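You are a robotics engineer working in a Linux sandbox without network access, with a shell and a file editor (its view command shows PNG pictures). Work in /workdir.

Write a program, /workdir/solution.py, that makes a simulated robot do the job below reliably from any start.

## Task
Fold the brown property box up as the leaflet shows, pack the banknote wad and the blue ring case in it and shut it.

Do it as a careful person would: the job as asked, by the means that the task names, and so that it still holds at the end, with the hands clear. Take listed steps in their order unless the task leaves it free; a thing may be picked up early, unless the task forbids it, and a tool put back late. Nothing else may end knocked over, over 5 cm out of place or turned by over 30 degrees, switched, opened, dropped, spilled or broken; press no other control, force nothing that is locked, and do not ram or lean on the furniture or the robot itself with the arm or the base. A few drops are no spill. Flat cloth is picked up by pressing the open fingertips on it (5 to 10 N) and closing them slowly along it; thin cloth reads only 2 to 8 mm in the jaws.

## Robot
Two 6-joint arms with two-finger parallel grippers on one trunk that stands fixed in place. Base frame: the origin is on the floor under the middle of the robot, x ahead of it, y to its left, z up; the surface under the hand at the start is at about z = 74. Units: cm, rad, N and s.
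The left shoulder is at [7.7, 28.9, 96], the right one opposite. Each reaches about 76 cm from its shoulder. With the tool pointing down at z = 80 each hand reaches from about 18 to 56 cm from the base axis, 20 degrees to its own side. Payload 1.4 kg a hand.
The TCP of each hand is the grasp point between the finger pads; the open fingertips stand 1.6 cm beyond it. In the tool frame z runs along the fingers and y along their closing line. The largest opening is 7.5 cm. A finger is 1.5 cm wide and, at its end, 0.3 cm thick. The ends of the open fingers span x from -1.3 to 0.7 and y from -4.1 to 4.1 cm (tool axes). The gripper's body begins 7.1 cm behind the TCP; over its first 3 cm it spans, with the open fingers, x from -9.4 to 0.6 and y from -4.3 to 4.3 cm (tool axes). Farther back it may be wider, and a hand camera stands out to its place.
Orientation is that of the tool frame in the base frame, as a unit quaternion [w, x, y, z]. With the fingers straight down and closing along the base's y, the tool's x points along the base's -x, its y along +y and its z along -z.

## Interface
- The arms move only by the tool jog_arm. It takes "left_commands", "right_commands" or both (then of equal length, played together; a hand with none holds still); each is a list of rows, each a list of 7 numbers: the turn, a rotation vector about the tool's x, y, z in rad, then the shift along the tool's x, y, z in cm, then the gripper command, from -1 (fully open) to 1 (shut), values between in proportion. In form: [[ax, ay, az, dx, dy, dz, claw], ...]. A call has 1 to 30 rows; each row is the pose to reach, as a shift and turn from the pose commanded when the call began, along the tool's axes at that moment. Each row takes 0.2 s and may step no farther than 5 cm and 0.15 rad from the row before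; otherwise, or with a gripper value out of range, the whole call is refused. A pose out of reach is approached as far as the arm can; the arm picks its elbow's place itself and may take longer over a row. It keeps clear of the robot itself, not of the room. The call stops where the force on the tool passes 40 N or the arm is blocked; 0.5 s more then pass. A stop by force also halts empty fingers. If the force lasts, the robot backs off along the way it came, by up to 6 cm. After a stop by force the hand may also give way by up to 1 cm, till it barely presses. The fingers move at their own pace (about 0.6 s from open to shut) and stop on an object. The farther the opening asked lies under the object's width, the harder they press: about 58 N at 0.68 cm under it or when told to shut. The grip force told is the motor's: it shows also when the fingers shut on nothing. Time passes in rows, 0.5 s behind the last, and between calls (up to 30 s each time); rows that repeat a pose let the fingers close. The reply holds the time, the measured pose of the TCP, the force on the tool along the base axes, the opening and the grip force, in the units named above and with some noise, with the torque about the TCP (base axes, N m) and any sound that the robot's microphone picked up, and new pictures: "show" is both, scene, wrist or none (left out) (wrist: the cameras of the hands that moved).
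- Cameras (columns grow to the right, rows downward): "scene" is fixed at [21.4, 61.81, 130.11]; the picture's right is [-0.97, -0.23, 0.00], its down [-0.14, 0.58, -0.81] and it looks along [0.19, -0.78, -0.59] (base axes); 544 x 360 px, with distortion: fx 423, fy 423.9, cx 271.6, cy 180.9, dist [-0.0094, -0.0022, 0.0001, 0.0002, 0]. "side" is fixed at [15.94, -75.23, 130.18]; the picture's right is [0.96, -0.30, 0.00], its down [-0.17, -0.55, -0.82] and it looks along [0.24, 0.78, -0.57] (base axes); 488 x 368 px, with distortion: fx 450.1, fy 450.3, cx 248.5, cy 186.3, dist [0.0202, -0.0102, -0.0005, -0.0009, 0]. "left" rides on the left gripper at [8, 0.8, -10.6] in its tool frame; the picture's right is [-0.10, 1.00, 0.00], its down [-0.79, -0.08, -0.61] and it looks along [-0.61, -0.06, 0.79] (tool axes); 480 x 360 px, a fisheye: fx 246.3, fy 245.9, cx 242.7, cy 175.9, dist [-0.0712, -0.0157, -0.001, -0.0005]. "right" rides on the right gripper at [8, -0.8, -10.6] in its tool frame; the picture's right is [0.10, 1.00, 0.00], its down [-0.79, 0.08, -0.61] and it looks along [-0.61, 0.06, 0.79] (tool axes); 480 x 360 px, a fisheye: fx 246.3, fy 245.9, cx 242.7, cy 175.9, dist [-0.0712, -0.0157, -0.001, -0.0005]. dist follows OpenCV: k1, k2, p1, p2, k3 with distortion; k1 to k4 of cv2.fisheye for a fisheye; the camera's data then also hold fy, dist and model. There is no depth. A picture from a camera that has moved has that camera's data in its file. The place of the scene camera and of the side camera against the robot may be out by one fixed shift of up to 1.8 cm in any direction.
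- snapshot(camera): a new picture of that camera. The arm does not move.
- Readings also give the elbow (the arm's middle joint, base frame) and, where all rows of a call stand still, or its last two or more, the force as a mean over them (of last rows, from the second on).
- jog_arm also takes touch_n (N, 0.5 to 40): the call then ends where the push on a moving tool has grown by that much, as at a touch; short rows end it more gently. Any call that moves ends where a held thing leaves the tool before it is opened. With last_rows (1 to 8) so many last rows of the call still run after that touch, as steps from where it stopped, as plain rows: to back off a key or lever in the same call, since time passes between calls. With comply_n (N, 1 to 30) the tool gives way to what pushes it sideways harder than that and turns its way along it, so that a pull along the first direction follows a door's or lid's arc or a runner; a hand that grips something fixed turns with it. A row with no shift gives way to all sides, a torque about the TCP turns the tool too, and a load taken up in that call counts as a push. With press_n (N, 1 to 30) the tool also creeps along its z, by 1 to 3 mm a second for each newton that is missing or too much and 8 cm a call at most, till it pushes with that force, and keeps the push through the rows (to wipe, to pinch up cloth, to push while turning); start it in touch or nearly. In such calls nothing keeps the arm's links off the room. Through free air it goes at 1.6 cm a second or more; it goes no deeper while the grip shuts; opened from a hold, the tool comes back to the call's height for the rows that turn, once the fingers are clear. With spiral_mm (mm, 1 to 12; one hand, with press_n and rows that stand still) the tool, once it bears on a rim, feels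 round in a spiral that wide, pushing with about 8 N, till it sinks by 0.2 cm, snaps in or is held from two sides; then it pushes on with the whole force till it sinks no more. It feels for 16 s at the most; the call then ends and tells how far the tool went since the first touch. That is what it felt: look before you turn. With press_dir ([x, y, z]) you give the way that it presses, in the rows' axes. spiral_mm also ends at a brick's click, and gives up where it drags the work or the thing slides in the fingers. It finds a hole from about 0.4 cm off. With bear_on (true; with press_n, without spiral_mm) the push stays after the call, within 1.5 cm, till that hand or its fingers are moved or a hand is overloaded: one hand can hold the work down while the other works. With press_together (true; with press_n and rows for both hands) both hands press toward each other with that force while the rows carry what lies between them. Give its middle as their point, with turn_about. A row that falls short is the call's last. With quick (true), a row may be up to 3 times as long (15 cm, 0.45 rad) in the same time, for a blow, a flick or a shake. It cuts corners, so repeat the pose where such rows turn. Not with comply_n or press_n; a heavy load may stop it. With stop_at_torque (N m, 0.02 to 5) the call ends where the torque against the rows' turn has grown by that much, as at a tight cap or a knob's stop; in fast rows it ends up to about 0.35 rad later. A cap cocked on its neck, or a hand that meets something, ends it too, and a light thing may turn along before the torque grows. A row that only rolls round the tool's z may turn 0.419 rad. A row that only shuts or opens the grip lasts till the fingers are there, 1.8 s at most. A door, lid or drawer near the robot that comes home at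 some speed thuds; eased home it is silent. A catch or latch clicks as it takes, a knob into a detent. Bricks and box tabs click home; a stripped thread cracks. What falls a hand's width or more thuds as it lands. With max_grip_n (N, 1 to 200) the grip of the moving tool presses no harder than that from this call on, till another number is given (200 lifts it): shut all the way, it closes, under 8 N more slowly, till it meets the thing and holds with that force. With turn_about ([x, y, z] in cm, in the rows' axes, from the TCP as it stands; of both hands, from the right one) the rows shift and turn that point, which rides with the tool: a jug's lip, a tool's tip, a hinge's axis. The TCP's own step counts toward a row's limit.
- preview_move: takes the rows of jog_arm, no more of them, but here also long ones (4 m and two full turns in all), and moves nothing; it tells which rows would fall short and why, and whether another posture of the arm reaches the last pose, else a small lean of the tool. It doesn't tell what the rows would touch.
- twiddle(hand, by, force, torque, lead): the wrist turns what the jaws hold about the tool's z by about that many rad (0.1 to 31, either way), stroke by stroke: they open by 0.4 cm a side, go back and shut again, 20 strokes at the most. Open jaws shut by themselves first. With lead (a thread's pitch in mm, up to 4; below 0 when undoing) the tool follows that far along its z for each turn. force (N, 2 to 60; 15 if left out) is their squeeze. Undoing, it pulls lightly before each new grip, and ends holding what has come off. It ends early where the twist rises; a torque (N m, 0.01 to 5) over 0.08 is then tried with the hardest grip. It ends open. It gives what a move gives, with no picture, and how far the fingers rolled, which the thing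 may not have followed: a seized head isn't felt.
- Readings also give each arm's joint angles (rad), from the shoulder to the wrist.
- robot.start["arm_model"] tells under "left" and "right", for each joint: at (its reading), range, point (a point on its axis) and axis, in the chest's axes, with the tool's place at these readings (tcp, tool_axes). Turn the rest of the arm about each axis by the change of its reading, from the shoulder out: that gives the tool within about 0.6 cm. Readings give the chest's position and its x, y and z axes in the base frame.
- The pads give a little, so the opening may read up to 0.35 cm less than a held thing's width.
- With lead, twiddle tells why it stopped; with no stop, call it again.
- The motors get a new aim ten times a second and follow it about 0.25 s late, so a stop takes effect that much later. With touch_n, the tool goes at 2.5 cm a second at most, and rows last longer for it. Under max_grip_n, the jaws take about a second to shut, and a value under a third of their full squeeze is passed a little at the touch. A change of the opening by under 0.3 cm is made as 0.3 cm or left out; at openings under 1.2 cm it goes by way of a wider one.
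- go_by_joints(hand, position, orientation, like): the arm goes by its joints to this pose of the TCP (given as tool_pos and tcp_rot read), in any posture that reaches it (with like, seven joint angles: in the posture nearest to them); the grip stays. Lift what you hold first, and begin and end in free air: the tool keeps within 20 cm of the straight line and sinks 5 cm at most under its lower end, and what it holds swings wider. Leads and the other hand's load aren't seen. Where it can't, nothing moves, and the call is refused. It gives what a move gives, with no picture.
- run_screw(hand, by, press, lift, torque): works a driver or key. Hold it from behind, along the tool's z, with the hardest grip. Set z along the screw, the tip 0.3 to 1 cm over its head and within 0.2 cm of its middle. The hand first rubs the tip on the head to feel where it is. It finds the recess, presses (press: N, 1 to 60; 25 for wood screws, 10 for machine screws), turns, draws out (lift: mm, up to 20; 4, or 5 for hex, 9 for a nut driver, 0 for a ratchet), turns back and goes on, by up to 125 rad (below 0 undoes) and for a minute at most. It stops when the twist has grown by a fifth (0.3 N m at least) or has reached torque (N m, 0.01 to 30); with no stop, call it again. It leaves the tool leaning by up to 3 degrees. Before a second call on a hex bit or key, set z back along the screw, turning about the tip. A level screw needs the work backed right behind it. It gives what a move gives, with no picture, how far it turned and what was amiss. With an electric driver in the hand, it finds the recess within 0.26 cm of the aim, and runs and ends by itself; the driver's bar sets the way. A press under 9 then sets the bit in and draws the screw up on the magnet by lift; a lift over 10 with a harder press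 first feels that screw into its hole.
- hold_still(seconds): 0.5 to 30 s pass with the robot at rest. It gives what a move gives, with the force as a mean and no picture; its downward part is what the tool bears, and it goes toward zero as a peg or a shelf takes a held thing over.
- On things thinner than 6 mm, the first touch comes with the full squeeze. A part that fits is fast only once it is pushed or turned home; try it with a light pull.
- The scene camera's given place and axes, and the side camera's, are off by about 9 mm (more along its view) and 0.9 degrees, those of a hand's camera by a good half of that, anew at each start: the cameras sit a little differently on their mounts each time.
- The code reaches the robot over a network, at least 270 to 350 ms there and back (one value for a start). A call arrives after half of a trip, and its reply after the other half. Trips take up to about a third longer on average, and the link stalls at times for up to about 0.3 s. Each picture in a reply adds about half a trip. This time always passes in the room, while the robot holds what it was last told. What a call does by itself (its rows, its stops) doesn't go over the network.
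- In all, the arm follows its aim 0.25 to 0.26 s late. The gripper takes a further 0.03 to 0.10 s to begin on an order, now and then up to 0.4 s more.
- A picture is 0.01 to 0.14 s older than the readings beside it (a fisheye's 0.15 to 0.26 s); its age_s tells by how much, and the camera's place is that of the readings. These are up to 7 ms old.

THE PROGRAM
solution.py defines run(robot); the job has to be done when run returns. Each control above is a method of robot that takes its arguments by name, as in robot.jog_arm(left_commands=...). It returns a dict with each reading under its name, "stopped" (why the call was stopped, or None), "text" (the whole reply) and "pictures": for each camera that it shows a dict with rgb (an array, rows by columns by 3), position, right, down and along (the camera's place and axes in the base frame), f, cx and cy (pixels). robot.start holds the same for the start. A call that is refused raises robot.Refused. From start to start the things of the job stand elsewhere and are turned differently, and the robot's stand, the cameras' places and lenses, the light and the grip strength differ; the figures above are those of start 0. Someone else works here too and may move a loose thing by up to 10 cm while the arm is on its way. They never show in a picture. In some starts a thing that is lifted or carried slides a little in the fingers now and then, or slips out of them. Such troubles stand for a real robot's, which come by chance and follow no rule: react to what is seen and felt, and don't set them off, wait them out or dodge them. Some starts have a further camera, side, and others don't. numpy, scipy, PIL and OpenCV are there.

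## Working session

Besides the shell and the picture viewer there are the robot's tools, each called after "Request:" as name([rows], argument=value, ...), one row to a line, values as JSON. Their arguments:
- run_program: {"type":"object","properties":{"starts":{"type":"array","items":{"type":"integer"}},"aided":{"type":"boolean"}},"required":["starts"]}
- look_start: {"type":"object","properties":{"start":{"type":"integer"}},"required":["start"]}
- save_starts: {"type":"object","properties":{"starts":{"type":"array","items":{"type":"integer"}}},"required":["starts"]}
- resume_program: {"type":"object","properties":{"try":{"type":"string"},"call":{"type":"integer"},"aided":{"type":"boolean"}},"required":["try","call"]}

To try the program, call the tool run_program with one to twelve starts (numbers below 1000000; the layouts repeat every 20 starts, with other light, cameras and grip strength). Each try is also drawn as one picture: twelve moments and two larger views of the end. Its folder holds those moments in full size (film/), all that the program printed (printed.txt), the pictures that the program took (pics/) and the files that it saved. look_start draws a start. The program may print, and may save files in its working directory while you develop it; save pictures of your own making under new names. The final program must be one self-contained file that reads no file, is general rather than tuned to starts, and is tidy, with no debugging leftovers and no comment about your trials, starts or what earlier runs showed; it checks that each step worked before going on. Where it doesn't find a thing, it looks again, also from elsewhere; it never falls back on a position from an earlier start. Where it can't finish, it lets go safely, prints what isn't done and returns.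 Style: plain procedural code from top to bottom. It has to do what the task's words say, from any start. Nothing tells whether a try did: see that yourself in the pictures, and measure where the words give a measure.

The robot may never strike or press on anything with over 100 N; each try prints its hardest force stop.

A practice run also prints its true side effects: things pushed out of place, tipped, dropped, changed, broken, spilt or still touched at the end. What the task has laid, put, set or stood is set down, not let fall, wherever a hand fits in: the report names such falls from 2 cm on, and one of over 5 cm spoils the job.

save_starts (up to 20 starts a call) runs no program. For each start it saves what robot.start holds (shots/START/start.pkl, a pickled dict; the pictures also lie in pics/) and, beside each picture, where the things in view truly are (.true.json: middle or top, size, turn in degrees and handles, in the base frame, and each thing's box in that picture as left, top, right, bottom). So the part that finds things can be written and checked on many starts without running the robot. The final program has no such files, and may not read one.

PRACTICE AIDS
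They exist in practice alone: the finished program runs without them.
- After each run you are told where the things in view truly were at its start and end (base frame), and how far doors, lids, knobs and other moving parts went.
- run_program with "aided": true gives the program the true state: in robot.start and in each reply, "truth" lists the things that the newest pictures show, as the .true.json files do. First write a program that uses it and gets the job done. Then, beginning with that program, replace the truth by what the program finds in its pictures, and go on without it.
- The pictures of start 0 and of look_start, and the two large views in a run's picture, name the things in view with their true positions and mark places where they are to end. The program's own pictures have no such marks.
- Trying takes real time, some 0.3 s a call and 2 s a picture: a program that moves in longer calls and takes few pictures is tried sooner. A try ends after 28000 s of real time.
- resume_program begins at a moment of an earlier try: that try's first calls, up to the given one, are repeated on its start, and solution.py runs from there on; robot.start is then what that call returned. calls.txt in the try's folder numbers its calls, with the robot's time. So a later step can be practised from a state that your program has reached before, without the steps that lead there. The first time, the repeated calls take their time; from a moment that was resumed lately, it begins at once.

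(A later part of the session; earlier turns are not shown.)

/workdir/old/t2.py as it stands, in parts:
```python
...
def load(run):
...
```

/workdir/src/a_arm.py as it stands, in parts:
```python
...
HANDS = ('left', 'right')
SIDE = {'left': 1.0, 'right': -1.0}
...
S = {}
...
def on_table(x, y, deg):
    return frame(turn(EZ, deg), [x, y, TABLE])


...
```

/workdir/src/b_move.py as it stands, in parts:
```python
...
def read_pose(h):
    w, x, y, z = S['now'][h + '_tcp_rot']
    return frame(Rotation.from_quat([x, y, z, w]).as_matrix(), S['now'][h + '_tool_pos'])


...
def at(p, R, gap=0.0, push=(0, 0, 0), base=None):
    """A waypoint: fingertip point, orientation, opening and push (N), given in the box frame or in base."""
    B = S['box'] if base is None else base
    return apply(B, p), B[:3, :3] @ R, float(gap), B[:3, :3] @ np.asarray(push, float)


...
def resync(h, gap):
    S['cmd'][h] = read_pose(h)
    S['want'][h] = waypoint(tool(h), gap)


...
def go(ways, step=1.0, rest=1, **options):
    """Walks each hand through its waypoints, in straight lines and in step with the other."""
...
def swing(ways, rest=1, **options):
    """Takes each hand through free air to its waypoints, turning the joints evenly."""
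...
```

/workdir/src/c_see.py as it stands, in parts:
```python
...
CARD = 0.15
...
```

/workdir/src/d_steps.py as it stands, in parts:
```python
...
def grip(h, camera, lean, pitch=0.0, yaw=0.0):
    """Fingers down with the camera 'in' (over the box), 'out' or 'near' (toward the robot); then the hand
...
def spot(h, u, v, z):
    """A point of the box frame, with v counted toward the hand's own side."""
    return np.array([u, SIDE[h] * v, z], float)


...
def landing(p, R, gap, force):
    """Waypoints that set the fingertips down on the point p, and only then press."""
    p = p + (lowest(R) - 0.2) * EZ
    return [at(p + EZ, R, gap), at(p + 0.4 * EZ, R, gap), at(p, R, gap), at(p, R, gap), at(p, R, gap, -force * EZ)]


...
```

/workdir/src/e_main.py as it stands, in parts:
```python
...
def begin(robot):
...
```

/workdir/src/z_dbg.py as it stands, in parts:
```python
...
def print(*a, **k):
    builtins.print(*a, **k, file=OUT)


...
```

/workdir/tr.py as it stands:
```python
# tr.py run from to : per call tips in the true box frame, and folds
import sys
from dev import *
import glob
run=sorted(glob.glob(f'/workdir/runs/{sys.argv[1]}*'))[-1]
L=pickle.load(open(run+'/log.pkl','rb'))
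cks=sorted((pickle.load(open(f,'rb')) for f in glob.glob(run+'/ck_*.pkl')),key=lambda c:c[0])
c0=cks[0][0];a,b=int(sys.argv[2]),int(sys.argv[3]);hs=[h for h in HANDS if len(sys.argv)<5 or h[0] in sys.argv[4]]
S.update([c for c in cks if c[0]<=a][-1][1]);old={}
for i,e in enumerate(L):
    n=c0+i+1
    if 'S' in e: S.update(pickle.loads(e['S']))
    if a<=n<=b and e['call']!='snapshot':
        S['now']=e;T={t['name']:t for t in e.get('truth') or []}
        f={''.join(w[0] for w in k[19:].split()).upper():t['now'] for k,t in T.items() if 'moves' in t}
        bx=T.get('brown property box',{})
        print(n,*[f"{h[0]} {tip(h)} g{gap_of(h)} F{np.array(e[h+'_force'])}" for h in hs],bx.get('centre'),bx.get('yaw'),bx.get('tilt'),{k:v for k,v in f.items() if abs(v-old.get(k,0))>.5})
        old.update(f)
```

```bash
cd /workdir && cat moment.py dev.py dry.py | head -220
```

```text
# moment.py run call [run call ...]: model drawing and clearances at the end of a call
import sys,glob
from dev import *
def moment(run,n):
    run=sorted(glob.glob(f'/workdir/runs/{run}'))[-1]
    L=pickle.load(open(run+'/log.pkl','rb'))
    cks=sorted((pickle.load(open(f,'rb')) for f in glob.glob(run+'/ck_*.pkl')),key=lambda c:c[0]);c0=cks[0][0]
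    ck=[c for c in cks if c[0]<=n][-1];S.update(ck[1])
    for e in L[ck[0]-c0:n-c0]:
        if 'S' in e: S.update(pickle.loads(e['S']))
        if 'fit' in e: st=e['fit']['state'];S['box']=on_table(*st[:3]);S['fold']=dict(zip(PANELS,st[3:]))
    S['now']=e=L[n-c0-1]
    S['fold'].update({SHORT[t['name'][19:]]:t['now'] for t in e.get('truth') or [] if 'moves' in t})
    return e
if __name__=='__main__':
    ims=[]
    for run,n in zip(sys.argv[1::2],sys.argv[2::2]):
        e=moment(run,int(n))
        for h in HANDS: print(run,n,h,tip(h),gap_of(h),np.array(e[h+'_force']),'arm,slab,table,hand,box,things',clearances(h,joints(h),gap_of(h),*in_the_way(OTHER[h])),'err',S['error'][h][:6])
        ims.append(draw({h:waypoint(tool(h),gap_of(h)) for h in HANDS},S['fold']))
    cv2.imwrite('m.png',np.vstack(ims))
# offline helpers: from dev import *
import glob as _g, pickle, json, sys
exec(''.join(open(f).read() for f in sorted(_g.glob('/workdir/src/[a-y]*.py'))))
np.set_printoptions(precision=2, suppress=True, linewidth=220)
def note(*a): print(*a)
def rep(*a): pass
class _R: pass
def boot(s=0):
    r=_R(); r.start=pickle.load(open(f'/workdir/shots/{s}/start.pkl','rb')); begin(r); return r
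def margins(h,pt,opt=None,near=0):
    """joint room and clearances (arm, slab, table, hand, box)"""
    q,room=posture(h,pt); opt=opt or home(OTHER[h]);o=posture(OTHER[h],opt)[0];ob=obstacles()
    return np.r_[room,clearances(h,q,pt[2],[apply(tcp(opt),hand_points(OTHER[h],opt[2])),ob[(np.linalg.norm(ob-pt[0],axis=1)>near)&(ob[:,2]>TABLE+.5)|(np.arange(len(ob))==np.linalg.norm(ob-pt[0],axis=1).argmax())]],balls(OTHER[h],o))]
def draw(pts,fold,name=None,sc=9):
    """three orthographic views in the box frame"""
    Bi=inv(S['box']);po=panel_poses({**{k:0 for k in PANELS},**fold});ims=[]
    for a,b in ((-EY,EZ),(EX,EZ),(-EY,EX)):
        im=np.full((36*sc,52*sc,3),255,np.uint8);oy=32*sc if b is EZ else 19*sc
        px=lambda P:np.c_[26*sc+sc*P@a,oy-sc*P@b].round().astype(np.int32)
        for k,p in PANELS.items(): cv2.polylines(im,[px(apply(po[k],p[3]))],True,(0,110,170),1,cv2.LINE_AA)
        for h,pt in pts.items():
            col=(200,0,0) if h=='left' else (0,130,0)
            for pc in hand_pieces(h,pt[2]): cv2.polylines(im,[cv2.convexHull(px(apply(Bi@tcp(pt),pc)))],True,col,1,cv2.LINE_AA)
            for x in np.c_[balls(h,posture(h,pt)[0])][9:13]: cv2.circle(im,tuple(map(int,px(apply(Bi,x[None,:3]))[0])),int(x[3]*sc),col,1,cv2.LINE_AA)
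        if a is EX: cv2.polylines(im,[cv2.convexHull(px(apply(Bi,corners((0,16.7),(0,),(79.8,86.1)))))],True,(0,0,0),1)
        ims.append(im)
    o=np.hstack(ims)
    if name: cv2.imwrite(name,o)
    return o
def load_run(run):
    """the pictures of a dev run as (view, state, truth, file)"""
    S['balance']={};L=pickle.load(open(run+'/log.pkl','rb'));fs=sorted(f for f in _g.glob(run+'/pics/*.png') if '/000_' not in f);out=[]
    es=[(e,n) for e in L for n in sorted(e['pics'])]
    for (e,n),f in zip(es,fs[len(fs)-len(es):]):
        assert f.endswith(n+'.png'),(f,n)
        st=pickle.loads(e['S']);S.update(st);S.setdefault('balance',{});c=json.load(open(f[:-3]+'json'));c['rgb']=cv2.imread(f)[...,::-1]
        out.append((make_view(n,c),st,{t['name']:t for t in e.get('truth') or []},f))
    return out
def true_place(T):
    b=T['brown property box'];c=np.array(b['centre'][:2]);a=b['yaw']+90
    l,r=T.get('brown property box left outer wall'),T.get('brown property box right outer wall')
    if l and r: d=np.array(l['pivot'])-r['pivot'];a=np.clip(np.degrees(np.arctan2(-d[0],d[1])),a-.5,a+.5)
    return np.r_[c,a]
exec(open('/workdir/src/z_dbg.py').read().split('def print')[0].replace('OUT = io','_OUT = io'))
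def groups(run):
    """lists of pictures taken together: (views, state, truth, files)"""
    import glob
    run=sorted(glob.glob(f'/workdir/runs/{run}*'))[-1];out=[];last=None
    for v,st,T,f in load_run(run):
        t=st['now']['t']
        if t!=last: out.append(([],st,{},[]))
        out[-1][0].append(v);out[-1][2].update(T);out[-1][3].append(f);last=t
    return out
def overlay(view,shape,state,col=(0,255,0),im=None):
    im=np.ascontiguousarray(view['rgb'][...,::-1].astype(np.uint8)) if im is None else im
    for p in sight(view,view['pose'],shape,state)[1]: cv2.circle(im,tuple((p*4).round().astype(int)),4,col,-1,cv2.LINE_AA,2)
    return im
def tile(ims,cols,name='m.png',sc=1):
    H=max(i.shape[0] for i in ims);W=max(i.shape[1] for i in ims);M=np.zeros((-(-len(ims)//cols)*H,cols*W,3),np.uint8)
    for k,i in enumerate(ims): M[k//cols*H:k//cols*H+i.shape[0],k%cols*W:k%cols*W+i.shape[1]]=i
    cv2.imwrite(name,cv2.resize(M,None,fx=sc,fy=sc,interpolation=cv2.INTER_AREA))
def revive(v):
    c=json.load(open(v['file'][:-3]+'json'));c['rgb']=cv2.imread(v['file'])[...,::-1]
    return {**make_view(v['name'],c),**v}
def find_case(f):
    views,st,T=pickle.load(open(f,'rb'));S.clear();S.update(st);return [revive(v) for v in views],T
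#!/usr/bin/env python3
# kinematic dry run of src/*.py: dry.py start[,start..] [laststage]   (ALL=1 lists every move)
import sys,collections,glob,pickle,os,builtins
def one(start,last):
    G={'__name__':'sol','FIRST':None,'LAST':last,'RESUME':None};exec(compile(''.join(open(f).read() for f in sorted(glob.glob('/workdir/src/*.py'))),'solution.py','exec'),G);np=G['np'];S=G['S']
    worst={};rows=[0,0]
    def play(paths,**k):
        plans={h:G['commands'](h,p) for h,p in paths.items()}
        q={h:G['joints'](h) for h in G['HANDS']}
        f=sys._getframe(1);tr=[];rows[0]+=1;rows[1]+=len(next(iter(paths.values())))
        while f.f_code.co_name not in('run','work'):
            if f.f_code.co_name not in('go','swing','<lambda>','<listcomp>'): tr.append(f'{f.f_code.co_name}:{f.f_lineno}')
            f=f.f_back
        qc={h:G['ik'](h,S['cmd'][h],q[h])[0] for h in q}
        if 'leaflet' in S: things,sur=G['obstacles'](),G['surroundings']()
        for i,row in enumerate(zip(*paths.values())):
            for h,pt in zip(paths,row):
                q[h],room=G['posture'](h,pt,q[h]);o=G['OTHER'][h]
                qc[h]=G['ik'](h,plans[h][i][0],qc[h])[0]
                if 'leaflet' not in S or i%2 and i<len(paths[h])-1: continue
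                c=np.r_[room*10,G['clearances'](h,q[h],pt[2],[G['apply'](G['true_pose'](o,q[o]),G['hand_points'](o,S['want'][o][2])),things[np.linalg.norm(things-pt[0],axis=1)>5],sur],G['balls'](o,q[o]))]
                c[[1,2,4]]=np.minimum(c[[1,2,4]],G['clearances'](h,qc[h],pt[2],[G['apply'](G['true_pose'](o,qc[o]),G['hand_points'](o,S['want'][o][2]))],G['balls'](o,qc[o]))[[0,1,3]])
                if tr[0].split(':')[0] in('pick','put_aside','set_down','pack'): c[6]=9
                if not tr[0].startswith('travel'): c[5]=9
                key=h[0]+' '+'<'.join(tr[:3] if tr[0].startswith('travel') else tr[:2]);worst[key]=np.minimum(worst.get(key,c),c)
        for h in paths:
            S['want'][h]=paths[h][-1];S['cmd'][h]=plans[h][-1][0];S['way'][h]=np.zeros(6);S['torque'][h]=np.zeros(6)
            j=np.zeros(7);j[G['LIVE']]=q[h];S['now'][h+'_joint angles']=j;S['now'][h+'_finger_gap']=paths[h][-1][2]
        S['clicked']|=set(paths) if tr[0].startswith('rock') else set()
    G['play']=play;G['checkpoint']=lambda s,a,u:(u is not None and not os.environ.get('INJECT')) or '_'.join([s.__name__]+[x[0] for x in a])==last
    exec(open('/workdir/dry_stubs.py').read(),G)
    class R: Refused=KeyError;hold_still=lambda **k:dict(S['now'],text='',pictures={})
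    R.start=pickle.load(open(f'/workdir/shots/{start}/start.pkl','rb'))
    os.chdir('/tmp');G['run'](R);out=f'== {start} moves,rows {rows}\n'
    for k,c in worst.items():
        if os.environ.get('ALL') or c[0]<.3 or c[1]<0.8 or c[2]<0.8 or c[3]<-0.7 or c[4]<0.6 or c[5]<0.3 or c[6]<0.8: out+=f'{k} {c.round(1)}\n'
    return out+G['OUT'].getvalue()[-600:]
if __name__=='__main__':
    import multiprocessing as mp
    print('room*10,arm,slab,table,hand,box,things')
    for o in mp.Pool(2).starmap(one,[(int(s),(sys.argv[2:]+[None])[0]) for s in sys.argv[1].split(',')]): print(o.strip())
```

```bash
cd /workdir && for d in runs/0{29,3,4}*; do [ -f $d/out.txt ] && grep -q -E "back=(1[3-9][0-9])" $d/out.txt && { echo "## $d"; grep -E "back=" $d/out.txt | sed -E 's/box \[[^]]*\] y-?[0-9]+ t[0-9]+//; s/\|.*//' | grep -A3 -E "back=1[4-9][0-9]" | tail -7 | cut -c1-130; }; done | head -70
```

```text
## runs/030_start13
[106] p 160 [ 0.31 -2.3  -3.99] back=144 LBE=-6.6 RBE=-6.6
[107] p 170 [ 0.28 -2.75 -5.38] back=146 LBE=-10.6 RBE=-10.6
[108] press back=150 LBE=-18.3 RBE=-18.3 
[111] p 160 [ 0.35 -0.83 -3.93] back=149 LBE=-23.6 lid=1.3 RBE=-23.5
[112] p 120 [ 0.51 -0.01 -1.65] back=126 LBE=-9.1 RBE=-9.1
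[113] p 90 [ 0.16  0.1  -1.79] back=98.7
[114] p 50 [-0.68  0.25 -1.77] back=86.8
## runs/034_start13
[192] p 160 [ 0.03 -1.66 -3.4 ] back=144 LBE=-6.5 RBE=-6.5
[193] p 170 [-0.13 -1.58 -5.18] back=146 LBE=-10.3 RBE=-10.3
[194] press back=150 LBE=-17.9 RBE=-17.9 
[197] p 160 [ 0.09 -1.3  -4.23] back=149 LBE=-23.3 LW=16.6 RBE=-23.3
[198] p 120 [ 0.14  0.16 -2.  ] back=128 LBE=-8.8 RBE=-8.8
[199] p 90 [ 0.28  0.09 -1.77] back=101
[200] p 50 [-0.05 -0.13 -1.43] back=86.5
## runs/035_start13
[190] p 145 [-0.08 -1.95 -2.98] back=141 LBE=-2.5 RBE=-3
[191] p 160 [ 0.31 -2.26 -3.77] back=144 LBE=-6.3 RBE=-6.4
[192] p 170 [ 0.52 -2.52 -5.01] back=146 LBE=-9.8 RBE=-9.8
[193] press back=150 LBE=-18 RBE=-18 
[197] p 120 [ 0.45 -0.1  -1.99] back=128 LBE=-9.6 RBE=-9.6
[198] p 90 [ 0.39 -0.07 -1.76] back=98.1
[199] p 50 [ 0.02 -0.27 -1.3 ] back=87
## runs/040_start13
[114] f [145]  back=141 LBE=-2.4 RBE=-2.8
[115] f [160] back=144 LBE=-5.9 RBE=-6
[116] f [170] back=146 LBE=-9.7 RBE=-9.7
[117] press back=150 LBE=-17.6 RBE=-17.6 
## runs/041_start13
[114] f [145]  back=141 LBE=-2.6 RBE=-3.1
[115] f [160] back=144 LBE=-6.3 RBE=-6.3
[116] f [170] back=146 LBE=-9.9 RBE=-9.9
[117] press back=150 LBE=-17.6 RBE=-17.6 
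[123] see back=83.1 LBE=-6.6 RBE=-9.8 RO=-0.2
[125] pinched back=82
[137] see  back=75.4 LBE=-5.2 RBE=-5.1
## runs/042_start13
[104] f [145]  back=141 LBE=-2.7 RBE=-3.2
[105] f [160] back=145 LBE=-7 RBE=-7
[106] f [170] back=147 LBE=-11.8 RBE=-11.8
[107] press back=150 LBE=-17.6 RBE=-17.6 
[113] see back=84.1 LBE=-6.2 RBE=-6.2
[115] pinched back=81.4 lid=2.9
[116] turned back=82.5 LW=-14.8 lid=1.6
## runs/044_start13
[104] f [145]  back=141 LBE=-2.7 RBE=-3.2
[105] f [160] back=145 LBE=-7.2 RBE=-7.2
[106] f [170] back=147 LBE=-12.2 RBE=-12.2
[107] press back=150 LBE=-17.9 RBE=-17.9 
[113] see back=84.2 LBE=-6.2 RBE=-6.2
[115] pinched back=81.9 lid=2.4
[116] turned back=83.1 LW=-14.7 lid=1.5
```

```bash
cd /workdir && sed -n '/\[10[3-9]\]/,/\[116\]/p' runs/030_start13/out.txt | cut -c1-220 | head -30; grep -n -A28 "def raise_back\|def press_back\|def overfold" runs/030_start13/solution.py | head -90; grep -A22 "def raise_back" runs/042_start13/solution.py
```

```text
[103] p 90 [-2.23 -0.11 -0.31] box [33.3, 1.0, 75.5] y-4 t7 back=88.1 LW=19.9 RBE=-1.4 RI=2.2 RO=2.3 RT=2.4
[104] p 120 [-1.9  -0.27 -0.17] box [33.3, 1.0, 74.2] y-4 t1 back=121 RI=0.3 RO=0.7 RT=-0.3
[105] p 145 [-0.42 -1.49 -1.61] box [33.3, 1.0, 74.1] y-4 t0 back=140 LBE=-2.2 RBE=-2.7
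[106] p 160 [ 0.31 -2.3  -3.99] back=144 LBE=-6.6 RBE=-6.6
[107] p 170 [ 0.28 -2.75 -5.38] back=146 LBE=-10.6 RBE=-10.6
[108] press back=150 LBE=-18.3 RBE=-18.3 | l tip [1.18 6.15 2.41] err [ 0.38 -0.35  1.86] gap 0.0
[111] p 160 [ 0.35 -0.83 -3.93] back=149 LBE=-23.6 lid=1.3 RBE=-23.5
[112] p 120 [ 0.51 -0.01 -1.65] back=126 LBE=-9.1 RBE=-9.1
[113] p 90 [ 0.16  0.1  -1.79] back=98.7
[114] p 50 [-0.68  0.25 -1.77] back=86.8
[119] see 
[120] after back box [33.3, 1.1, 74.1] y-4 t0 
[120] == before front
[120] cpu 1.88
830:def raise_back(h):
831-    s, o = SIDE[h], OTHER[h]
832-    see_box()
833-    travel(h, home(h))
834-    pin(o, 14.5, 5, 6, 16, lean=40, pitch=10)
835-    see_box()
836-    pry(h, grip(h, 'near', -3, 20), spot(h, 15.7, 12, 0), spot(h, 15.7, WING, 0), 8, 30)
837-    rise(o, height=3)
838-    see_box('scene', 'side', h, o)
839-    pin(o, -1, 3, OPEN, 16, lean=40, above=3)
840-    R = grip(h, 'near', 65, 22)
841-    travel(h, at(spot(h, 16, 14, 1.5), R))
842-    go({h: [at(spot(h, 16, 13, 0.4), R), at(spot(h, 16, 9.2, 0.4), R)]})
843-    rep('under', h)
844-    for a in (10, 20, 40, 60, 80, 90):
845-        go({h: [at(spot(h, DEEP, 9.2, 0) + turn(-EY, a) @ [11.1, 0, 0.5], R)]}); rep(f'p {a} {felt(h)}')
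846-    see_box('scene', 'side')
847-    go({h: [at(spot(h, DEEP, 9.2, 0) + turn(-EY, a) @ [11.1, 0, 0.5], R) for a in (75, 55, 30)]})
848-    see_box('scene', 'side', h, o)
849-    rise(o, height=3)
850-    pin(o, 0, 16.5, 7, 18, lean=45, above=3)
851-    for a, r in ((30, 8), (65, 8), (90, 7), (120, 5.5), (145, 4.5), (160, 4.2), (170, 4.2)):
852-        R = grip(h, 'near', 62, np.interp(a, [35, 90], [20, 0]))
853-        go({h: [at(spot(h, DEEP + r * np.cos(np.radians(a)), 6.5, r * np.sin(np.radians(a))), R)]}); rep(f'p {a} {felt(h)}')
854-    p = spot(h, 0.8, 6.5, 0.55)
855-    go({h: [at(p, R, 0, -5 * EZ)]}); rep('press', h)
856-    look('scene', 'side')
857-    for a, r in ((160, 4.2), (120, 4.2), (90, 4.2), (50, 4.2)):
858-        go({h: [at(spot(h, DEEP + r * np.cos(np.radians(a)), 6.5, r * np.sin(np.radians(a))), R)]}); rep(f'p {a} {felt(h)}')
def raise_back(h):
    """Pushes the back wall over almost flat, from where it springs back upright."""
    def point(a, r):
        return at(lid_point(h, a, r, 6.5), grip(h, 'near', np.interp(a, [15, 40, 90, 145], [70, 78, 75, 62]), np.interp(a, [35, 90], [20, 0])))
    o = OTHER[h]
    pin(o, 0, 16.5, grip(o, 'out', 41), 7, 18)
    travel(h, at(spot(h, 17, 14, 1.8), grip(h, 'near', 70, 20)))
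    go({h: [point(9, 12)]}); rep('under', h)
    for a, r in ((25, 11), (45, 9.5), (65, 8), (90, 7), (120, 5.5), (145, 4.5), (160, 4.2), (170, 4.2)):
        go({h: [point(a, r)]}); rep(f'f [{a}]')
    p, R, _ = wanted(h)
    go({h: [at(p, R, 0, -3 * EZ)]}); rep('press', h)
    go({h: [at(lid_point(h, a, r, 6.5), R) for a, r in ((160, 4.2), (120, 4.2), (90, 4.2), (60, 4.2), (30, 5.5))]}, step=0.6)
    go({h: [at(spot(h, 10, 16, 4), R)]}, step=2)
    see_box('scene', 'side', h, o)
    expect('back', 65, 95)
    flatten_wing(h)
    rise(o)


def lowest(R):
    """How far the shut fingertips reach under the point between them."""
    return max(-0.6 * R[2, 0], 0.5 * R[2, 0]) + 0.27 * abs(R[2, 1])
```

```bash
cd /workdir && export OMP_NUM_THREADS=1 OPENBLAS_NUM_THREADS=1; python3 tr.py 076_start219 326 364 | cut -c1-250; grep -h "places" runs/07[56]*/out.txt | cut -c1-100 | sort | uniq | head -30
```

```text
326 l [-4.79  3.64  2.58] g0.14 F[-0.9  2.6 16.9] r [-1.65 -8.7   0.81] g1.43 F[ -2.9 -12.6  10.8] [38.2, -1.3, 74.2] -91.0 0 {'RFE': 89.9, 'ROW': 90.6, 'RIW': 91.2, 'RWT': 89.4, 'LFE': 92.4, 'RBE': 90.0, 'FW': 88.4, 'LOW': 0.9, 'LBE': 93.0, 'BW': 82
327 l [-4.78  3.67  2.56] g0.14 F[-0.3  2.6 15.6] r [-1.65 -8.65  0.74] g1.5 F[ -2.1 -12.   11.1] [38.2, -1.3, 74.1] -91.0 0 {'RIW': 90.4, 'RWT': 90.2}
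328 l [-4.82  3.63  2.55] g0.14 F[-0.1  1.4 16. ] r [-1.86 -8.74  0.67] g2.96 F[ 2.6 -0.7  2.5] [38.2, -1.3, 74.1] -91.0 0 {'RFE': 89.4, 'ROW': 89.4, 'RWT': 88.7, 'RBE': 89.4, 'BW': 87.7}
329 l [-4.82  3.63  2.55] g0.14 F[-0.2  1.6 15. ] r [-1.86 -8.74  0.67] g2.96 F[ 2.3 -0.3  2.6] [38.2, -1.3, 74.1] -91.0 0 {}
330 l [-5.02  3.6   2.53] g0.14 F[ 0.6  1.1 15. ] r [-5.15 -9.04  5.97] g2.99 F[ 0.8  0.5 -2.7] [37.9, -1.4, 74.1] -92.0 0 {}
331 l [-4.98  3.57  2.55] g0.14 F[ 0.2  1.8 15.6] r [ -8.95 -30.37  14.52] g7.45 F[4.3 1.6 0.4] [37.9, -1.4, 74.1] -92.0 0 {'L': 0.8}
332 l [-4.98  3.57  2.55] g0.14 F[-0.7  1.2 12.6] r [ -8.68 -30.48  15.05] g7.45 F[5.7 0.7 0.5] [37.9, -1.4, 74.1] -92.0 0 {}
333 l [-4.98  3.57  2.55] g0.14 F[ 0.4  1.1 15.3] r [-5.22 -9.6  14.48] g7.45 F[3.  0.1 0.2] [37.9, -1.4, 74.1] -92.0 0 {}
338 l [-4.92  3.7   2.55] g0.14 F[ 0.2  1.7 15.5] r [-1.79 -6.31 18.14] g7.45 F[-3.3 -2.7 -0.5] [37.9, -1.4, 74.1] -92.0 0 {}
340 l [-5.36  4.02  2.2 ] g0.14 F[ 4.6 -3.3 20.1] r [-1.79 -6.31 18.14] g7.45 F[-2.2 -2.5 -0.6] [37.9, -1.4, 74.3] -91.0 2 {}
341 l [-5.39  3.99  2.25] g0.14 F[ 3.2 -2.5 20.4] r [-5.09 -9.87 14.53] g7.45 F[3.1 1.9 1.5] [37.9, -1.4, 74.3] -91.0 2 {}
346 l [-5.42  4.09  2.21] g0.14 F[ 2.6 -2.8 19.8] r [-1.26 -9.24 10.2 ] g4.45 F[-2.5 -4.4 -0.2] [37.9, -1.3, 74.3] -91.0 2 {}
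347 l [-5.47  4.13  2.19] g0.14 F[ 3.1 -1.6 21. ] r [ 2.31 -8.5  10.34] g0.0 F[-3.2 -2.1  0.2] [37.9, -1.3, 74.3] -91.0 2 {}
348 l [-5.47  4.13  2.19] g0.14 F[ 3.3 -1.7 21.2] r [  5.67 -10.62  10.16] g0.0 F[-5.3 -2.1 -0.8] [37.9, -1.3, 74.1] -91.0 0 {'RLW': -12.4, 'FW': 86.8, 'L': -5.3}
349 l [-5.47  4.14  2.19] g0.14 F[ 3.2 -3.3 21.4] r [  5.63 -14.67  10.21] g4.01 F[ 3.3  1.4 -1.6] [37.9, -1.2, 74.1] -91.0 0 {'RLW': 0.1}
350 l [-5.51  4.17  2.17] g0.14 F[ 2.6 -1.6 21.3] r [-5.11 -9.77 14.48] g7.51 F[ 2.8  0.5 -0.3] [37.9, -1.2, 74.1] -91.0 0 {'L': -0.1}
355 l [-5.45  4.19  2.24] g0.14 F[ 2.8 -1.3 21. ] r [-5.2  -3.84  7.57] g4.49 F[-2.8 -2.1  0.1] [37.8, -1.2, 74.1] -91.0 0 {}
356 l [-5.51  4.24  2.19] g0.14 F[ 4.  -2.4 21.5] r [-5.09 -3.87  2.39] g0.17 F[-0.6 -0.2  0.6] [37.8, -1.2, 74.1] -91.0 0 {}
357 l [-8.11 11.69  4.38] g2.96 F[ 2.4 -1.8 -2.5] r [-5.72 -3.36  2.58] g0.14 F[-1.  -0.5  1.3] [36.8, -0.3, 74.3] -89.0 1 {'LFE': -17.5, 'FW': 88.3}
358 l [-8.15 11.64  4.38] g2.96 F[ 0.9 -0.3 -2.3] r [-6.15 -3.72  2.15] g0.14 F[ 1.7  3.1 13.3] [36.8, -0.6, 74.2] -90.0 1 {'LFE': -18.8}
359 l [-7.96 11.72 11.51] g7.51 F[ 3.1 -1.3 -0.4] r [-6.13 -3.74  2.13] g0.14 F[ 1.7  2.4 13.6] [36.8, -0.7, 74.1] -90.0 0 {'LFE': 11.3}
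360 l [-5.07  9.75 15.02] g7.51 F[ 3.  -1.8  0.7] r [-6.09 -3.72  2.15] g0.14 F[ 1.4  2.9 13.6] [36.8, -0.7, 74.1] -90.0 0 {}
[20] places [30.5  6.   0. ] [34.5  0.   0. ] [38.  0.  0.]
[20] places [36.  0.  0.] [36.  0.  0.] [38.  0.  0.]
[20] places [38.59  0.    0.  ] [38.59  0.    0.  ] [41.09  0.    0.  ]
[20] places [40.  0.  0.] [40.  0.  0.] [42.67  0.    0.  ]
[20] places [40.  0.  0.] [40.  0.  0.] [42.77  0.    0.  ]
[20] places [40.  0.  0.] [40.  0.  0.] [43.  0.  0.]
[24] places [27.  6.  0.] [34.5  0.   0. ] [38.  0.  0.]
[24] places [29.  6.  0.] [32.5  6.   0. ] [38.  0.  0.]
[24] places [30.  6.  0.] [36.  0.  0.] [38.  0.  0.]
[24] places [31.  6.  0.] [35.  0.  0.] [38.  0.  0.]
[24] places [32.  6.  0.] [36.  0.  0.] [38.  0.  0.]
[24] places [32.5  6.   0. ] [36.  0.  0.] [38.  0.  0.]
[24] places [34.5  0.   0. ] [36.  0.  0.] [38.  0.  0.]
[24] places [35.  0.  0.] [36.  0.  0.] [38.  0.  0.]
[24] places [35.5  0.   0. ] [36.  0.  0.] [38.  0.  0.]
[24] places [36.  0.  0.] [36.  0.  0.] [38.  0.  0.]
```

```bash
cd /workdir && export OMP_NUM_THREADS=1 OPENBLAS_NUM_THREADS=1; sed -n '/before close_box_l/,$p' runs/076_start116/out.txt | cut -c1-230 | head -50
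```

```text
[466] == before close_box_l 
[468] pinched box [43.2, -1.0, 74.1] y0 t0 lid=2.3 RW=1.3 | r tip [ 4.82 -7.02  8.98] err [ 0.28 -0.02 -0.02] gap 0.13
[475] see q0.80 back=87~1 err [ 0.38 -0.15  0.63] floor-7 LW+6
[478] f [ 4.7 10.6 10. ] err [-0.7  0.1 -0.5] g2.19 F[-0. -2. -0.] box [43.2, -0.5, 74.7] y0 t7 LW=46.5 lid=6.8
[479] f [ 4.3 10.2 10. ] err [-0.2 -0.1 -0.1] g2.79 F[-0. -2. -0.] box [43.1, -0.6, 74.7] y1 t7 LW=54.7
[480] f [ 4.1  9.6 10. ] err [ 0.3 -0.   0.2] g3.38 F[-0. -2. -0.] LW=61.8
[481] f [ 3.9  8.9 10. ] err [ 0.2 -0.   0.2] g3.69 F[ 1. -2. -1.] LW=74.1
[482] f [3.8 8.2 9.9] err [ 0.3 -0.1  0.2] g3.97 F[ 0. -1. -0.] LW=89.8
[483] f [3.7 7.1 9.9] err [0.3 0.3 0. ] g3.69 F[ 1. -2. -0.] LW=105
[484] f [3.8 6.2 9.9] err [ 0.4  0.6 -0. ] g2.3 F[ 2. -4. -2.] box [43.1, -0.5, 74.8] y0 t8 LW=122 lid=8.3
[485] f [3.8 6.2 9.9] err [ 0.5  0.6 -0. ] g2.32 F[ 2. -6. -2.] box [43.2, -0.5, 74.8] y0 t9 LW=123
[486] f [3.8 6.2 9.9] err [ 0.7  0.5 -0. ] g2.32 F[ 1. -6. -2.] LW=124
[487] f [ 4.2  5.8 10. ] err [ 0.7  0.8 -0.1] g1.44 F[ 1. -8. -2.] box [43.2, -0.6, 74.9] y0 t9 LW=140 lid=9.3
[488] clamped box [43.1, -0.7, 75.1] y1 t12 LW=172 lid=12.8 | l tip [ 5.01  6.51 10.01] err [ 0.39  0.9  -0.01] gap 0.34
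[495] see q0.61 lid=8~1 err [ 1.38 -0.06  0.63] floor-20 front+7 lid-17 LI+6 WRONG
[497] see q0.60 lid=11~1 err [ 1.36 -0.12  2.4 ] floor-20 lid-15 LI+7 WRONG
[499] see q0.55 lid=12~1 err [ 1.43 -0.05  2.46] floor-22 lid-17 LI+7 WRONG
Trying to shut the lid: the box was lost from view.
[499] see_box:1002 < fold_wings:1812 < close_box:1881
[499] == before recover box [43.5, -1.3, 75.9] y5 t22 lid=28.5
[512] see q0.89 lid=19~1 tuck=-1~1 LW=105~1 RW=2~1 err [ 0.1  -0.02  0.08] 
[512] == before close_box_l box [44.9, -2.0, 74.1] y-5 t0 LW=104 lid=15.1
[514] pinched box [44.7, -1.9, 74.1] y-5 t0 lid=7.1 RW=-0.3 | r tip [ 4.03 -6.97  9.05] err [0.18 0.03 0.11] gap 0.13
[521] see q0.64 back=83~1 err [ 1.54 -0.09 -0.17] floor-14 back-7 WRONG
[523] see q0.68 back=79~1 err [ 0.7  -0.12 -0.3 ] floor-15 front-9 back-11 LI+6
[526] f [ 5.6 10.6  9.9] err [-1.2 -0.5 -0.8] g2.2 F[-0.  1.  1.] box [43.2, -0.4, 75.6] y-1 t18 lid=18.7
[527] f [ 5.3 10.2  9.9] err [-0.2 -0.2 -0.1] g2.79 F[-0.  1.  1.] box [43.2, -0.4, 75.6] y-2 t18 
[528] f [5.  9.6 9.9] err [0.1 0.  0.1] g3.4 F[-0.  0.  1.] 
[529] f [4.8 8.9 9.9] err [0.4 0.  0.5] g3.7 F[-0.  0.  0.] 
[530] f [4.7 8.2 9.9] err [0.4 0.  0.3] g4.01 F[ 1. -1. -0.] 
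[531] f [4.7 7.1 9.9] err [ 0.4  0.2 -0. ] g3.57 F[ 0. -0. -0.] box [43.2, -0.4, 75.6] y-2 t19 LW=110
[532] f [4.7 6.2 9.9] err [ 0.2  0.3 -0.1] g2.38 F[-0. -0. -1.] box [43.2, -0.4, 75.7] y-2 t19 LW=131 lid=19.5
[533] f [5.1 5.8 9.9] err [ 0.   0.4 -0.2] g1.37 F[ 0. -1. -0.] box [43.0, -0.4, 75.7] y-1 t20 LW=154 lid=20.3
[534] clamped box [42.8, -0.6, 76.1] y1 t24 LW=172 lid=26 RW=1.7 | l tip [5.15 6.   9.62] err [-0.39  0.39 -0.32] gap 0.36
[541] see q0.45 lid=17~1 err [ 5.43 -0.16  4.33] floor-77 front-8 back-9 lid-58 LI+7 RI+6 RW+9 WRONG
[543] see q0.43 lid=14~2 err [11.05  0.83 15.25] floor-78 front-9 back-9 lid-62 LI+6 RI+8 RW+10 WRONG
[545] see q0.42 lid=6~3 err [9.07 9.75 0.67] floor-79 front-10 back-10 lid-71 RW+11 WRONG
Trying to shut the lid: the box was lost from view.
[545] see_box:1002 < fold_wings:1812 < close_box:1881
[545] == before recover box [42.3, -0.6, 78.8] y5 t79 lid=76.2 RI=86.6 RT=92.8 RW=-8.7
[558] see q0.78 lid=41~1 tuck=-1~1 LW=105~1 RW=1~1 err [ 0.   -0.03 -0.05] front-14
[558] == before close_box_l box [46.6, -0.7, 74.1] y-16 t0 LW=104 lid=36.8 RW=-1.3
[560] pinched box [46.7, -0.1, 74.3] y-15 t1 lid=18.4 RW=1.2 | r tip [ 3.39 -6.45  9.5 ] err [0.92 0.55 0.82] gap 0.13
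[567] see q0.61 back=90~1 err [ 0.57 -0.46  1.1 ] floor-9 front-13 lid+32 RI+6
[569] see q0.61 back=88~1 err [ 0.55 -0.09  1.49] floor-10 front-16 lid+28
[571] see q0.57 back=91~1 err [ 0.58 -0.15  2.23] floor-15 lid+21 LI+6
Trying to shut the lid: the box was lost from view.
[571] see_box:1002 < hold_lid:1598 < fold_wings:1808 < close_box:1881
[571] == before recover box [43.8, -0.3, 75.3] y-1 t15 lid=17.2 RW=-0.2
[579] see q0.72 lid=76~1 tuck=67~2 LW=115~2 RW=44~2 err [ 1.46  0.08 -1.05] floor-24 front-15 lid+50 tuck+67 LI+7 LW+12 RW+45 WRONG
```

```bash
cd /workdir && ls runs/076_start219 runs/076_start219/pics 2>/dev/null | head -50 | tr '\n' ' '; echo; for d in runs/07[56]*; do echo -n "${d##*/} "; grep -h "see q" $d/out.txt | tail -1 | cut -c1-90 | tr '\n' ' '; sed -n '/before roll_side_r/,/before close_box/p' $d/out.txt | grep -v "see q" | grep -o -E " [LR]W=[-0-9.]+" | tr -d '\n'; echo; done; df -h /workdir | tail -1
```

```text
runs/076_start219: calls.txt ck_flatten_wing_l.pkl ck_flatten_wing_r.pkl ck_fold_ear_l_b.pkl ck_fold_ear_l_f.pkl ck_fold_ear_r_b.pkl ck_fold_ear_r_f.pkl ck_lay_out.pkl ck_lift_lid_l.pkl ck_park_b.pkl ck_park_r.pkl ck_raise_back_l.pkl ck_raise_front_l.pkl ck_recover.pkl ck_recover2.pkl ck_recover3.pkl ck_recover4.pkl ck_recover5.pkl ck_recover6.pkl ck_recover7.pkl ck_roll_side_l.pkl ck_roll_side_r.pkl ck_settle_blank.pkl film.png log.pkl out.txt printed.txt solution.py 
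075_start100 [469] see q0.92 lid=92~1 tuck=85~1 err [0.04 0.11 0.42] RT+8  RW=-0 LW=4 LW=45.2 LW=8.6 LW=5.2 LW=3
075_start101 [471] see q0.94 lid=91~1 tuck=85~1 err [ 0.17 -0.01  0.64] RT+9  LW=-1.8
075_start103 [481] see q0.90 lid=91~1 tuck=86~1 err [ 0.02 -0.06 -0.  ]   RW=-0.1 LW=-1.9
075_start107 [479] see q0.93 lid=91~1 tuck=86~1 err [ 0.05 -0.13 -0.04]   LW=-3
075_start108 [476] see q0.94 lid=90~1 tuck=86~1 err [ 0.13 -0.02  0.18]   RW=0.1 LW=-1.8
075_start112 [500] see q0.94 lid=91~1 tuck=85~1 err [0.15 0.1  0.67] RT+7  LW=-2.3
075_start115 [511] see q0.89 lid=90~1 tuck=87~1 err [ 0.12 -0.1   0.55] LT+15 LI-17 LFE-8 RI-7  RW=-0.2 LW=-0.7 LW=-1.7
075_start116 [530] see q0.95 lid=90~1 tuck=86~1 err [ 0.02 -0.06  0.16]   LW=-1 LW=-5.1 LW=-7 LW=-5.8
075_start118 [573] see q0.92 lid=91~1 tuck=86~1 err [0.03 0.02 0.21]   LW=3.2 LW=-1 LW=-2.1
075_start22 [552] see q0.90  err [0.07 0.13 0.32] LW-88  LW=0.1 LW=7.7 LW=47.5 LW=66.5 LW=45.6 LW=16.3 LW=14.8 LW=47.7 LW=67.4 LW=68.3 LW=88.7 LW=76.8 LW=38.5 LW=57.3 LW=89.4 LW=113 LW=136 LW=143 LW=140 LW=161 LW=133 LW=150 LW=160 LW=168 LW=97.2 LW=93.3 LW=91.2 LW=90.3 LW=88.7 LW=91.7
075_start25 [479] see q0.94 lid=91~1 tuck=87~1 err [0.11 0.23 0.49] LT-7 RT+7  LW=-1.9
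075_start30 [490] see q0.91 lid=87~1 tuck=89~1 err [ 0.1  -0.01  0.25]   LW=-1.4
076_start115 [582] see q0.92 lid=91~1 tuck=85~1 err [0.18 0.05 0.18] LT-6 RT+48 RI-46 
076_start116 [593] see q0.75 lid=88~1 tuck=86~1 err [-0.07  0.05  1.24] front-17 lid+54 tuck+85 LI+7 RI  LW=-1.3
076_start118 [606] see q0.91 lid=87~1 tuck=86~1 err [0.09 0.08 0.21]  
076_start204 [510] see q0.93 lid=91~1 tuck=86~1 err [-0.04 -0.07 -0.23] RI-7 
076_start206 [516] see q0.91 lid=90~1 tuck=86~1 err [-0.09  0.05 -0.07]   RW=-25.6 RW=-6.3
076_start207 [503] see q0.87 lid=44~1 err [ 0.15 -0.12 -0.16]  
076_start213 [521] see q0.90 lid=91~1 tuck=86~1 err [ 0.11  0.17 -0.29] RT+7 
076_start217 [599] see q0.90 lid=91~1 tuck=86~1 err [ 0.15 -0.07  0.29]   LW=-0
076_start219 [364] see q0.87 front=88~1 back=88~1 err [ 0.1  -0.08  0.09] LFE+83 RT-16 RI+15 RFE-7 RBE-  LW=0.1 RW=-12.4 RW=0.1
076_start22 [483] see q0.94 lid=91~1 tuck=86~1 err [ 0.03 -0.01  0.69]  
/dev/vda        252G  3.0G   79G   4% /
```

```bash
cd /workdir && cat runs/*/out.txt | grep -o ">> \[.*" | grep -v "heard: click'\]$" | sed -E 's/[0-9]+(\.[0-9]+)?/N/g; s/left/H/g; s/right/H/g' | cut -c1-330 | sort | uniq -c | sort -rn | head -40; sed -n '325,330p' runs/076_start219/calls.txt
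```

```text
     81 >> ["H hand would fall short: row N (row N: the arm would meet the robot's body; short by N cm and N rad; no clear posture reaches the last pose from here)"]
     68 >> ['every row is in reach']
     30 >> ['H hand out of reach, approached as far as the arm can: row N (row N: the arm would meet the other arm; short by N cm and N rad)']
     17 >> ['H hand would fall short: row N (row N: the arm would meet the other arm; short by N cm and N rad; no clear posture reaches the last pose from here; it does with the tool turned by [N, N, N] rad about the base axes)']
     17 >> ["H hand out of reach, approached as far as the arm can: row N (row N: the arm would meet the robot's body; short by N cm and N rad)"]
     14 >> ['stopped in row N (H hand): the held thing H the tool; the commanded pose is now the measured one']
     12 >> ['the H forearm leant on something, up to N N']
     12 >> ['stopped in row N (H hand): the force on the tool passed its limit at N N (the readings are from after the stop); the commanded pose is now the measured one']
     10 >> ['H hand would fall short: row N (row N: the arm would meet the other arm; short by N cm and N rad; no clear posture reaches the last pose from here)']
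      9 >> ['H hand would fall short: row N (row N: the arm would meet the other arm; short by N cm and N rad; no clear posture reaches the last pose from here; it does with the tool turned by [N, -N, N] rad about the base axes)']
      7 >> ['H hand would fall short: row N (row N: the arm would meet the other arm; short by N cm and N rad; no clear posture reaches the last pose from here; it does with the tool turned by [N, -N, -N] rad about the base axes)']
      7 >> ['H hand would fall short: row N (row N: joint N at its end (N is at the shoulder); short by N cm and N rad; no clear posture reaches the last pose from here)']
      7 >> ['H hand out of reach, approached as far as the arm can: row N (row N: the arm would meet the other arm; short by N cm and N rad)', 'the H forearm leant on something, up to N N']
      5 >> ['H hand would fall short: row N (row N: the arm would meet the other arm; short by N cm and N rad; no clear posture reaches the last pose from here; it does with the tool turned by [N, N, -N] rad about the base axes)']
      2 >> ['H hand would fall short: row N (row N: the arm would meet the other arm; short by N cm and N rad; no clear posture reaches the last pose from here; it does with the tool turned by [-N, N, N] rad about the base axes)']
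      1 >> ['the H forearm leant on something, up to N N', 'stopped in row N (H hand): the arm was blocked; the commanded pose is now the measured one']
      1 >> ['H hand would fall short: row N (row N: the arm would meet the other arm; short by N cm and N rad; no clear posture reaches the last pose from here; it does with the tool turned by [-N, -N, N] rad about the base axes)']
      1 >> ['H hand would fall short: row N (row N: the arm would meet the other arm; short by N cm and N rad; another posture of the arm reaches the last pose)']
      1 >> ['H hand would fall short: row N (row N: joint N, N at its end (N is at the shoulder); short by N cm and N rad; no clear posture reaches the last pose from here)']
      1 >> ["H hand would fall short: row N, N (row N: the arm would meet the robot's body; short by N cm and N rad; no clear posture reaches the last pose from here)"]
      1 >> ["H hand would fall short: row N (row N: the arm would meet the robot's body; short by N cm and N rad; no clear posture reaches the last pose from here; it does with the tool turned by [N, N, N] rad about the base axes)"]
325 737.0 s jog_arm
326 738.7 s jog_arm
327 740.3 s jog_arm
328 742.1 s jog_arm
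329 743.2 s jog_arm
330 745.9 s jog_arm
```

```bash
cd /workdir && cat build.py ed.py final.py; python3 -c "
import json;d=json.load(open('shots/0/pics/000_scene.true.json')) if 0 else None
import glob;print(glob.glob('shots/0/*'),glob.glob('shots/0/pics/*'))"
```

```text
#!/usr/bin/env python3
# build.py [first] [last] [rundir]  : dev build; resumes from checkpoint 'first' of rundir, stops before 'last'
import sys,glob,base64,zlib,pickle
a=sys.argv[1:]+['-']*3;first,last,run=[None if x=='-' else x for x in a[:3]]
src=''.join(open(f).read() for f in sorted(glob.glob('/workdir/src/*.py')))
res=None
if first:
    f=(glob.glob(f'/workdir/runs/{run}/ck_{first}.pkl') or sorted(glob.glob(f'/workdir/runs/{run or ""}*/ck_{first}.pkl')))[-1];b=open(f,'rb').read();res=base64.b64encode(zlib.compress(b)).decode()
    print('resume',f.split('/')[-2],'call',pickle.loads(b)[0])
open('/workdir/solution.py','w').write(src+f'\nFIRST, LAST, RESUME = {first!r}, {last!r}, {res!r}\nINJECT += {__import__("os").environ.get("INJECT","").split()!r}\n')
compile(src,'s','exec')
def sub(f,*pairs):
    f='/workdir/src/'+f if '/' not in f else f
    s=open(f).read()
    for a,b in zip(pairs[::2],pairs[1::2]):
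        assert a in s,(f,a)
        s=s.replace(a,b)
    open(f,'w').write(s)
def func(f,text):
    """replace (or append) top-level functions"""
    import re
    f='/workdir/src/'+f if '/' not in f else f
    s=open(f).read()
    for blk in re.split(r'\n(?=def )','\n'+text.strip())[1:]:
        name=re.match(r'def (\w+)',blk)[1]
        m=re.search(r'^def '+name+r'\(.*?(?=^[^\s)]|\Z)',s,re.S|re.M)
        s=s[:m.start()]+blk.rstrip()+'\n\n\n'+s[m.end():] if m else s.rstrip()+'\n\n\n'+blk.rstrip()+'\n\n\n'
    open(f,'w').write(s)
def cut(f,name):
    import re
    f='/workdir/src/'+f;s=open(f).read()
    m=re.search(r'^def '+name+r'\(.*?(?=^[^\s)]|\Z)',s,re.S|re.M)
    open(f,'w').write(s[:m.start()]+s[m.end():]);return m[0].rstrip()+'\n\n\n'
def before(f,name,text):
    sub(f,f'\ndef {name}(','\n'+text.strip()+f'\n\n\ndef {name}(')
def move(f,name,ahead,g=None): before(g or f,ahead,cut(f,name))
#!/usr/bin/env python3
# final.py [out]: strips the dev hooks and writes the clean program
import glob,re,sys,ast
out=[]
for f in sorted(glob.glob('/workdir/src/[a-y]*.py')):
    for l in open(f).read().rstrip().split('\n')+['','']:
        if l.endswith('# dev') or re.match(r'\s*(if .*: )?(rep|note)\(',l): continue
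        out.append(re.sub(r'; (rep|note)\(.*','',l))
s=re.sub(r'\n{4,}','\n\n\n','\n'.join(out)).rstrip()+'\n'
t=ast.parse(s)
names=[n.id for n in ast.walk(t) if isinstance(n,ast.Name) and isinstance(n.ctx,ast.Load)]
defs=[n.name for n in t.body if isinstance(n,(ast.FunctionDef,ast.ClassDef))]+[x.id for n in t.body if isinstance(n,ast.Assign) for y in n.targets for x in ast.walk(y) if isinstance(x,ast.Name)]
print('unused',[d for d in defs if d not in names and d!='run'],'twice',{d for d in defs if defs.count(d)>1})
import builtins
known=set(defs)|set(dir(builtins))|{(a.asname or a.name) for n in t.body if isinstance(n,(ast.Import,ast.ImportFrom)) for a in n.names}
for n in t.body:
    if isinstance(n,ast.FunctionDef):
        w=list(ast.walk(n));st={x.id for x in w if isinstance(x,ast.Name) and not isinstance(x.ctx,ast.Load)}|{x.arg for x in w if isinstance(x,ast.arg)}|{x.name for x in w[1:] if isinstance(x,(ast.FunctionDef,ast.ExceptHandler))}
        ld={x.id for x in w if isinstance(x,ast.Name) and isinstance(x.ctx,ast.Load)}
        if ld-st-known or st-ld-{'_',None}: print(n.name,'undefined',ld-st-known,'unused',st-ld-{'_',None})
print('lines',s.count('\n'),'long',[i+1 for i,l in enumerate(s.split('\n')) if len(l)>130])
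open((sys.argv[1:]+['/workdir/solution.py'])[0],'w').write(s)
['shots/0/start.pkl', 'shots/0/pics'] ['shots/0/pics/000_scene.png', 'shots/0/pics/000_left.json', 'shots/0/pics/000_left.png', 'shots/0/pics/000_side.true.json', 'shots/0/pics/000_scene.json', 'shots/0/pics/000_scene.true.json', 'shots/0/pics/000_right.true.json', 'shots/0/pics/000_right.png', 'shots/0/pics/000_left.true.json', 'shots/0/pics/000_side.json', 'shots/0/pics/000_right.json', 'shots/0/pics/000_side.png']
```

```bash
cd /workdir && python3 -c "
import json
for t in json.load(open('shots/0/pics/000_scene.true.json')) if isinstance(json.load(open('shots/0/pics/000_scene.true.json')),list) else json.load(open('shots/0/pics/000_scene.true.json'))['things']:
    if 'moves' not in t: print(t['name'],t.get('centre'),t.get('yaw'))
"
cat src/a_arm.py src/b_move.py src/c_see.py src/c_track.py src/c_u_items.py src/d_steps.py src/e_main.py > solution.py
cat >> solution.py <<'E'

def note(*a): pass
def rep(*a): pass
def run(robot):
    np.set_printoptions(precision=2, suppress=True)
    begin(robot); S['box']=on_table(38,0,0)
    def show(tag):
        print(tag,[l for l in S['now']['text'].split('\n') if 'reach' in l or 'stopped' in l])
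        for h in HANDS: print('  ',h,np.array(S['now'][h+'_tool_pos']),np.array(S['now'][h+'_force']))
    def rows(h,shifts):
        return [np.r_[0,0,0,S['cmd'][h][:3,:3].T@np.array(s,float),1].tolist() for s in shifts]
    for both in (False,True):
        R={h:grip(h,'out',10,5) for h in HANDS}
        swing({h:[at(spot(h,0,8,6),R[h])] for h in HANDS})
        go({h:landing(spot(h,0,8,CARD),R[h],0,10) for h in HANDS}); show('pressed')
        for h in HANDS: print('   cmd',h,S['cmd'][h][:3,3])
        k=dict(right_commands=rows('right',[(0,i*1.0,0) for i in range(1,16)]))
        if both: k['left_commands']=rows('left',[(0.1*i,0,0) for i in range(1,16)])
        S['now']=robot.jog_arm(**k); show('short')
        S['now']=robot.jog_arm(right_commands=rows('right',[(0,0,0)]*3)); show('null r')
        S['now']=robot.jog_arm(left_commands=rows('left',[(0,0,0)]*3)); show('null l')
        S['now']=robot.jog_arm(**{h+'_commands':rows(h,[(0,SIDE[h]*i/2,i) for i in (2,4,6,8,8,8)]) for h in HANDS}); show('up 8, out 4')
        for h in HANDS:
            resync(h,0)
            x, y, z, w = Rotation.from_matrix(S['cmd'][h][:3, :3]).as_quat().tolist()
            robot.go_by_joints(hand=h, position=S['cmd'][h][:3, 3].tolist(), orientation=[w, x, y, z],like=list(S['now'][h + '_joint angles']))
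    swing({h:[at(spot(h,0,8,6),R[h])] for h in HANDS})
    go({h:landing(spot(h,0,8,CARD),R[h],0,10) for h in HANDS}); show('pressed')
    h='right';T=read_pose(h);x, y, z, w = Rotation.from_matrix(T[:3, :3]).as_quat().tolist()
    try:
        S['now']=robot.go_by_joints(hand=h, position=T[:3, 3].tolist(), orientation=[w, x, y, z],like=list(S['now'][h + '_joint angles'])); show('joints in touch')
    except robot.Refused as e: print(e)
E
```

```text
brown property box [30.4, -4.3, 74.1] -96.0
banknote wad [39.2, 22.2, 74.9] 134.0
brown property box inside None -96.0
blue ring case [37.3, -38.3, 75.2] 83.0
```

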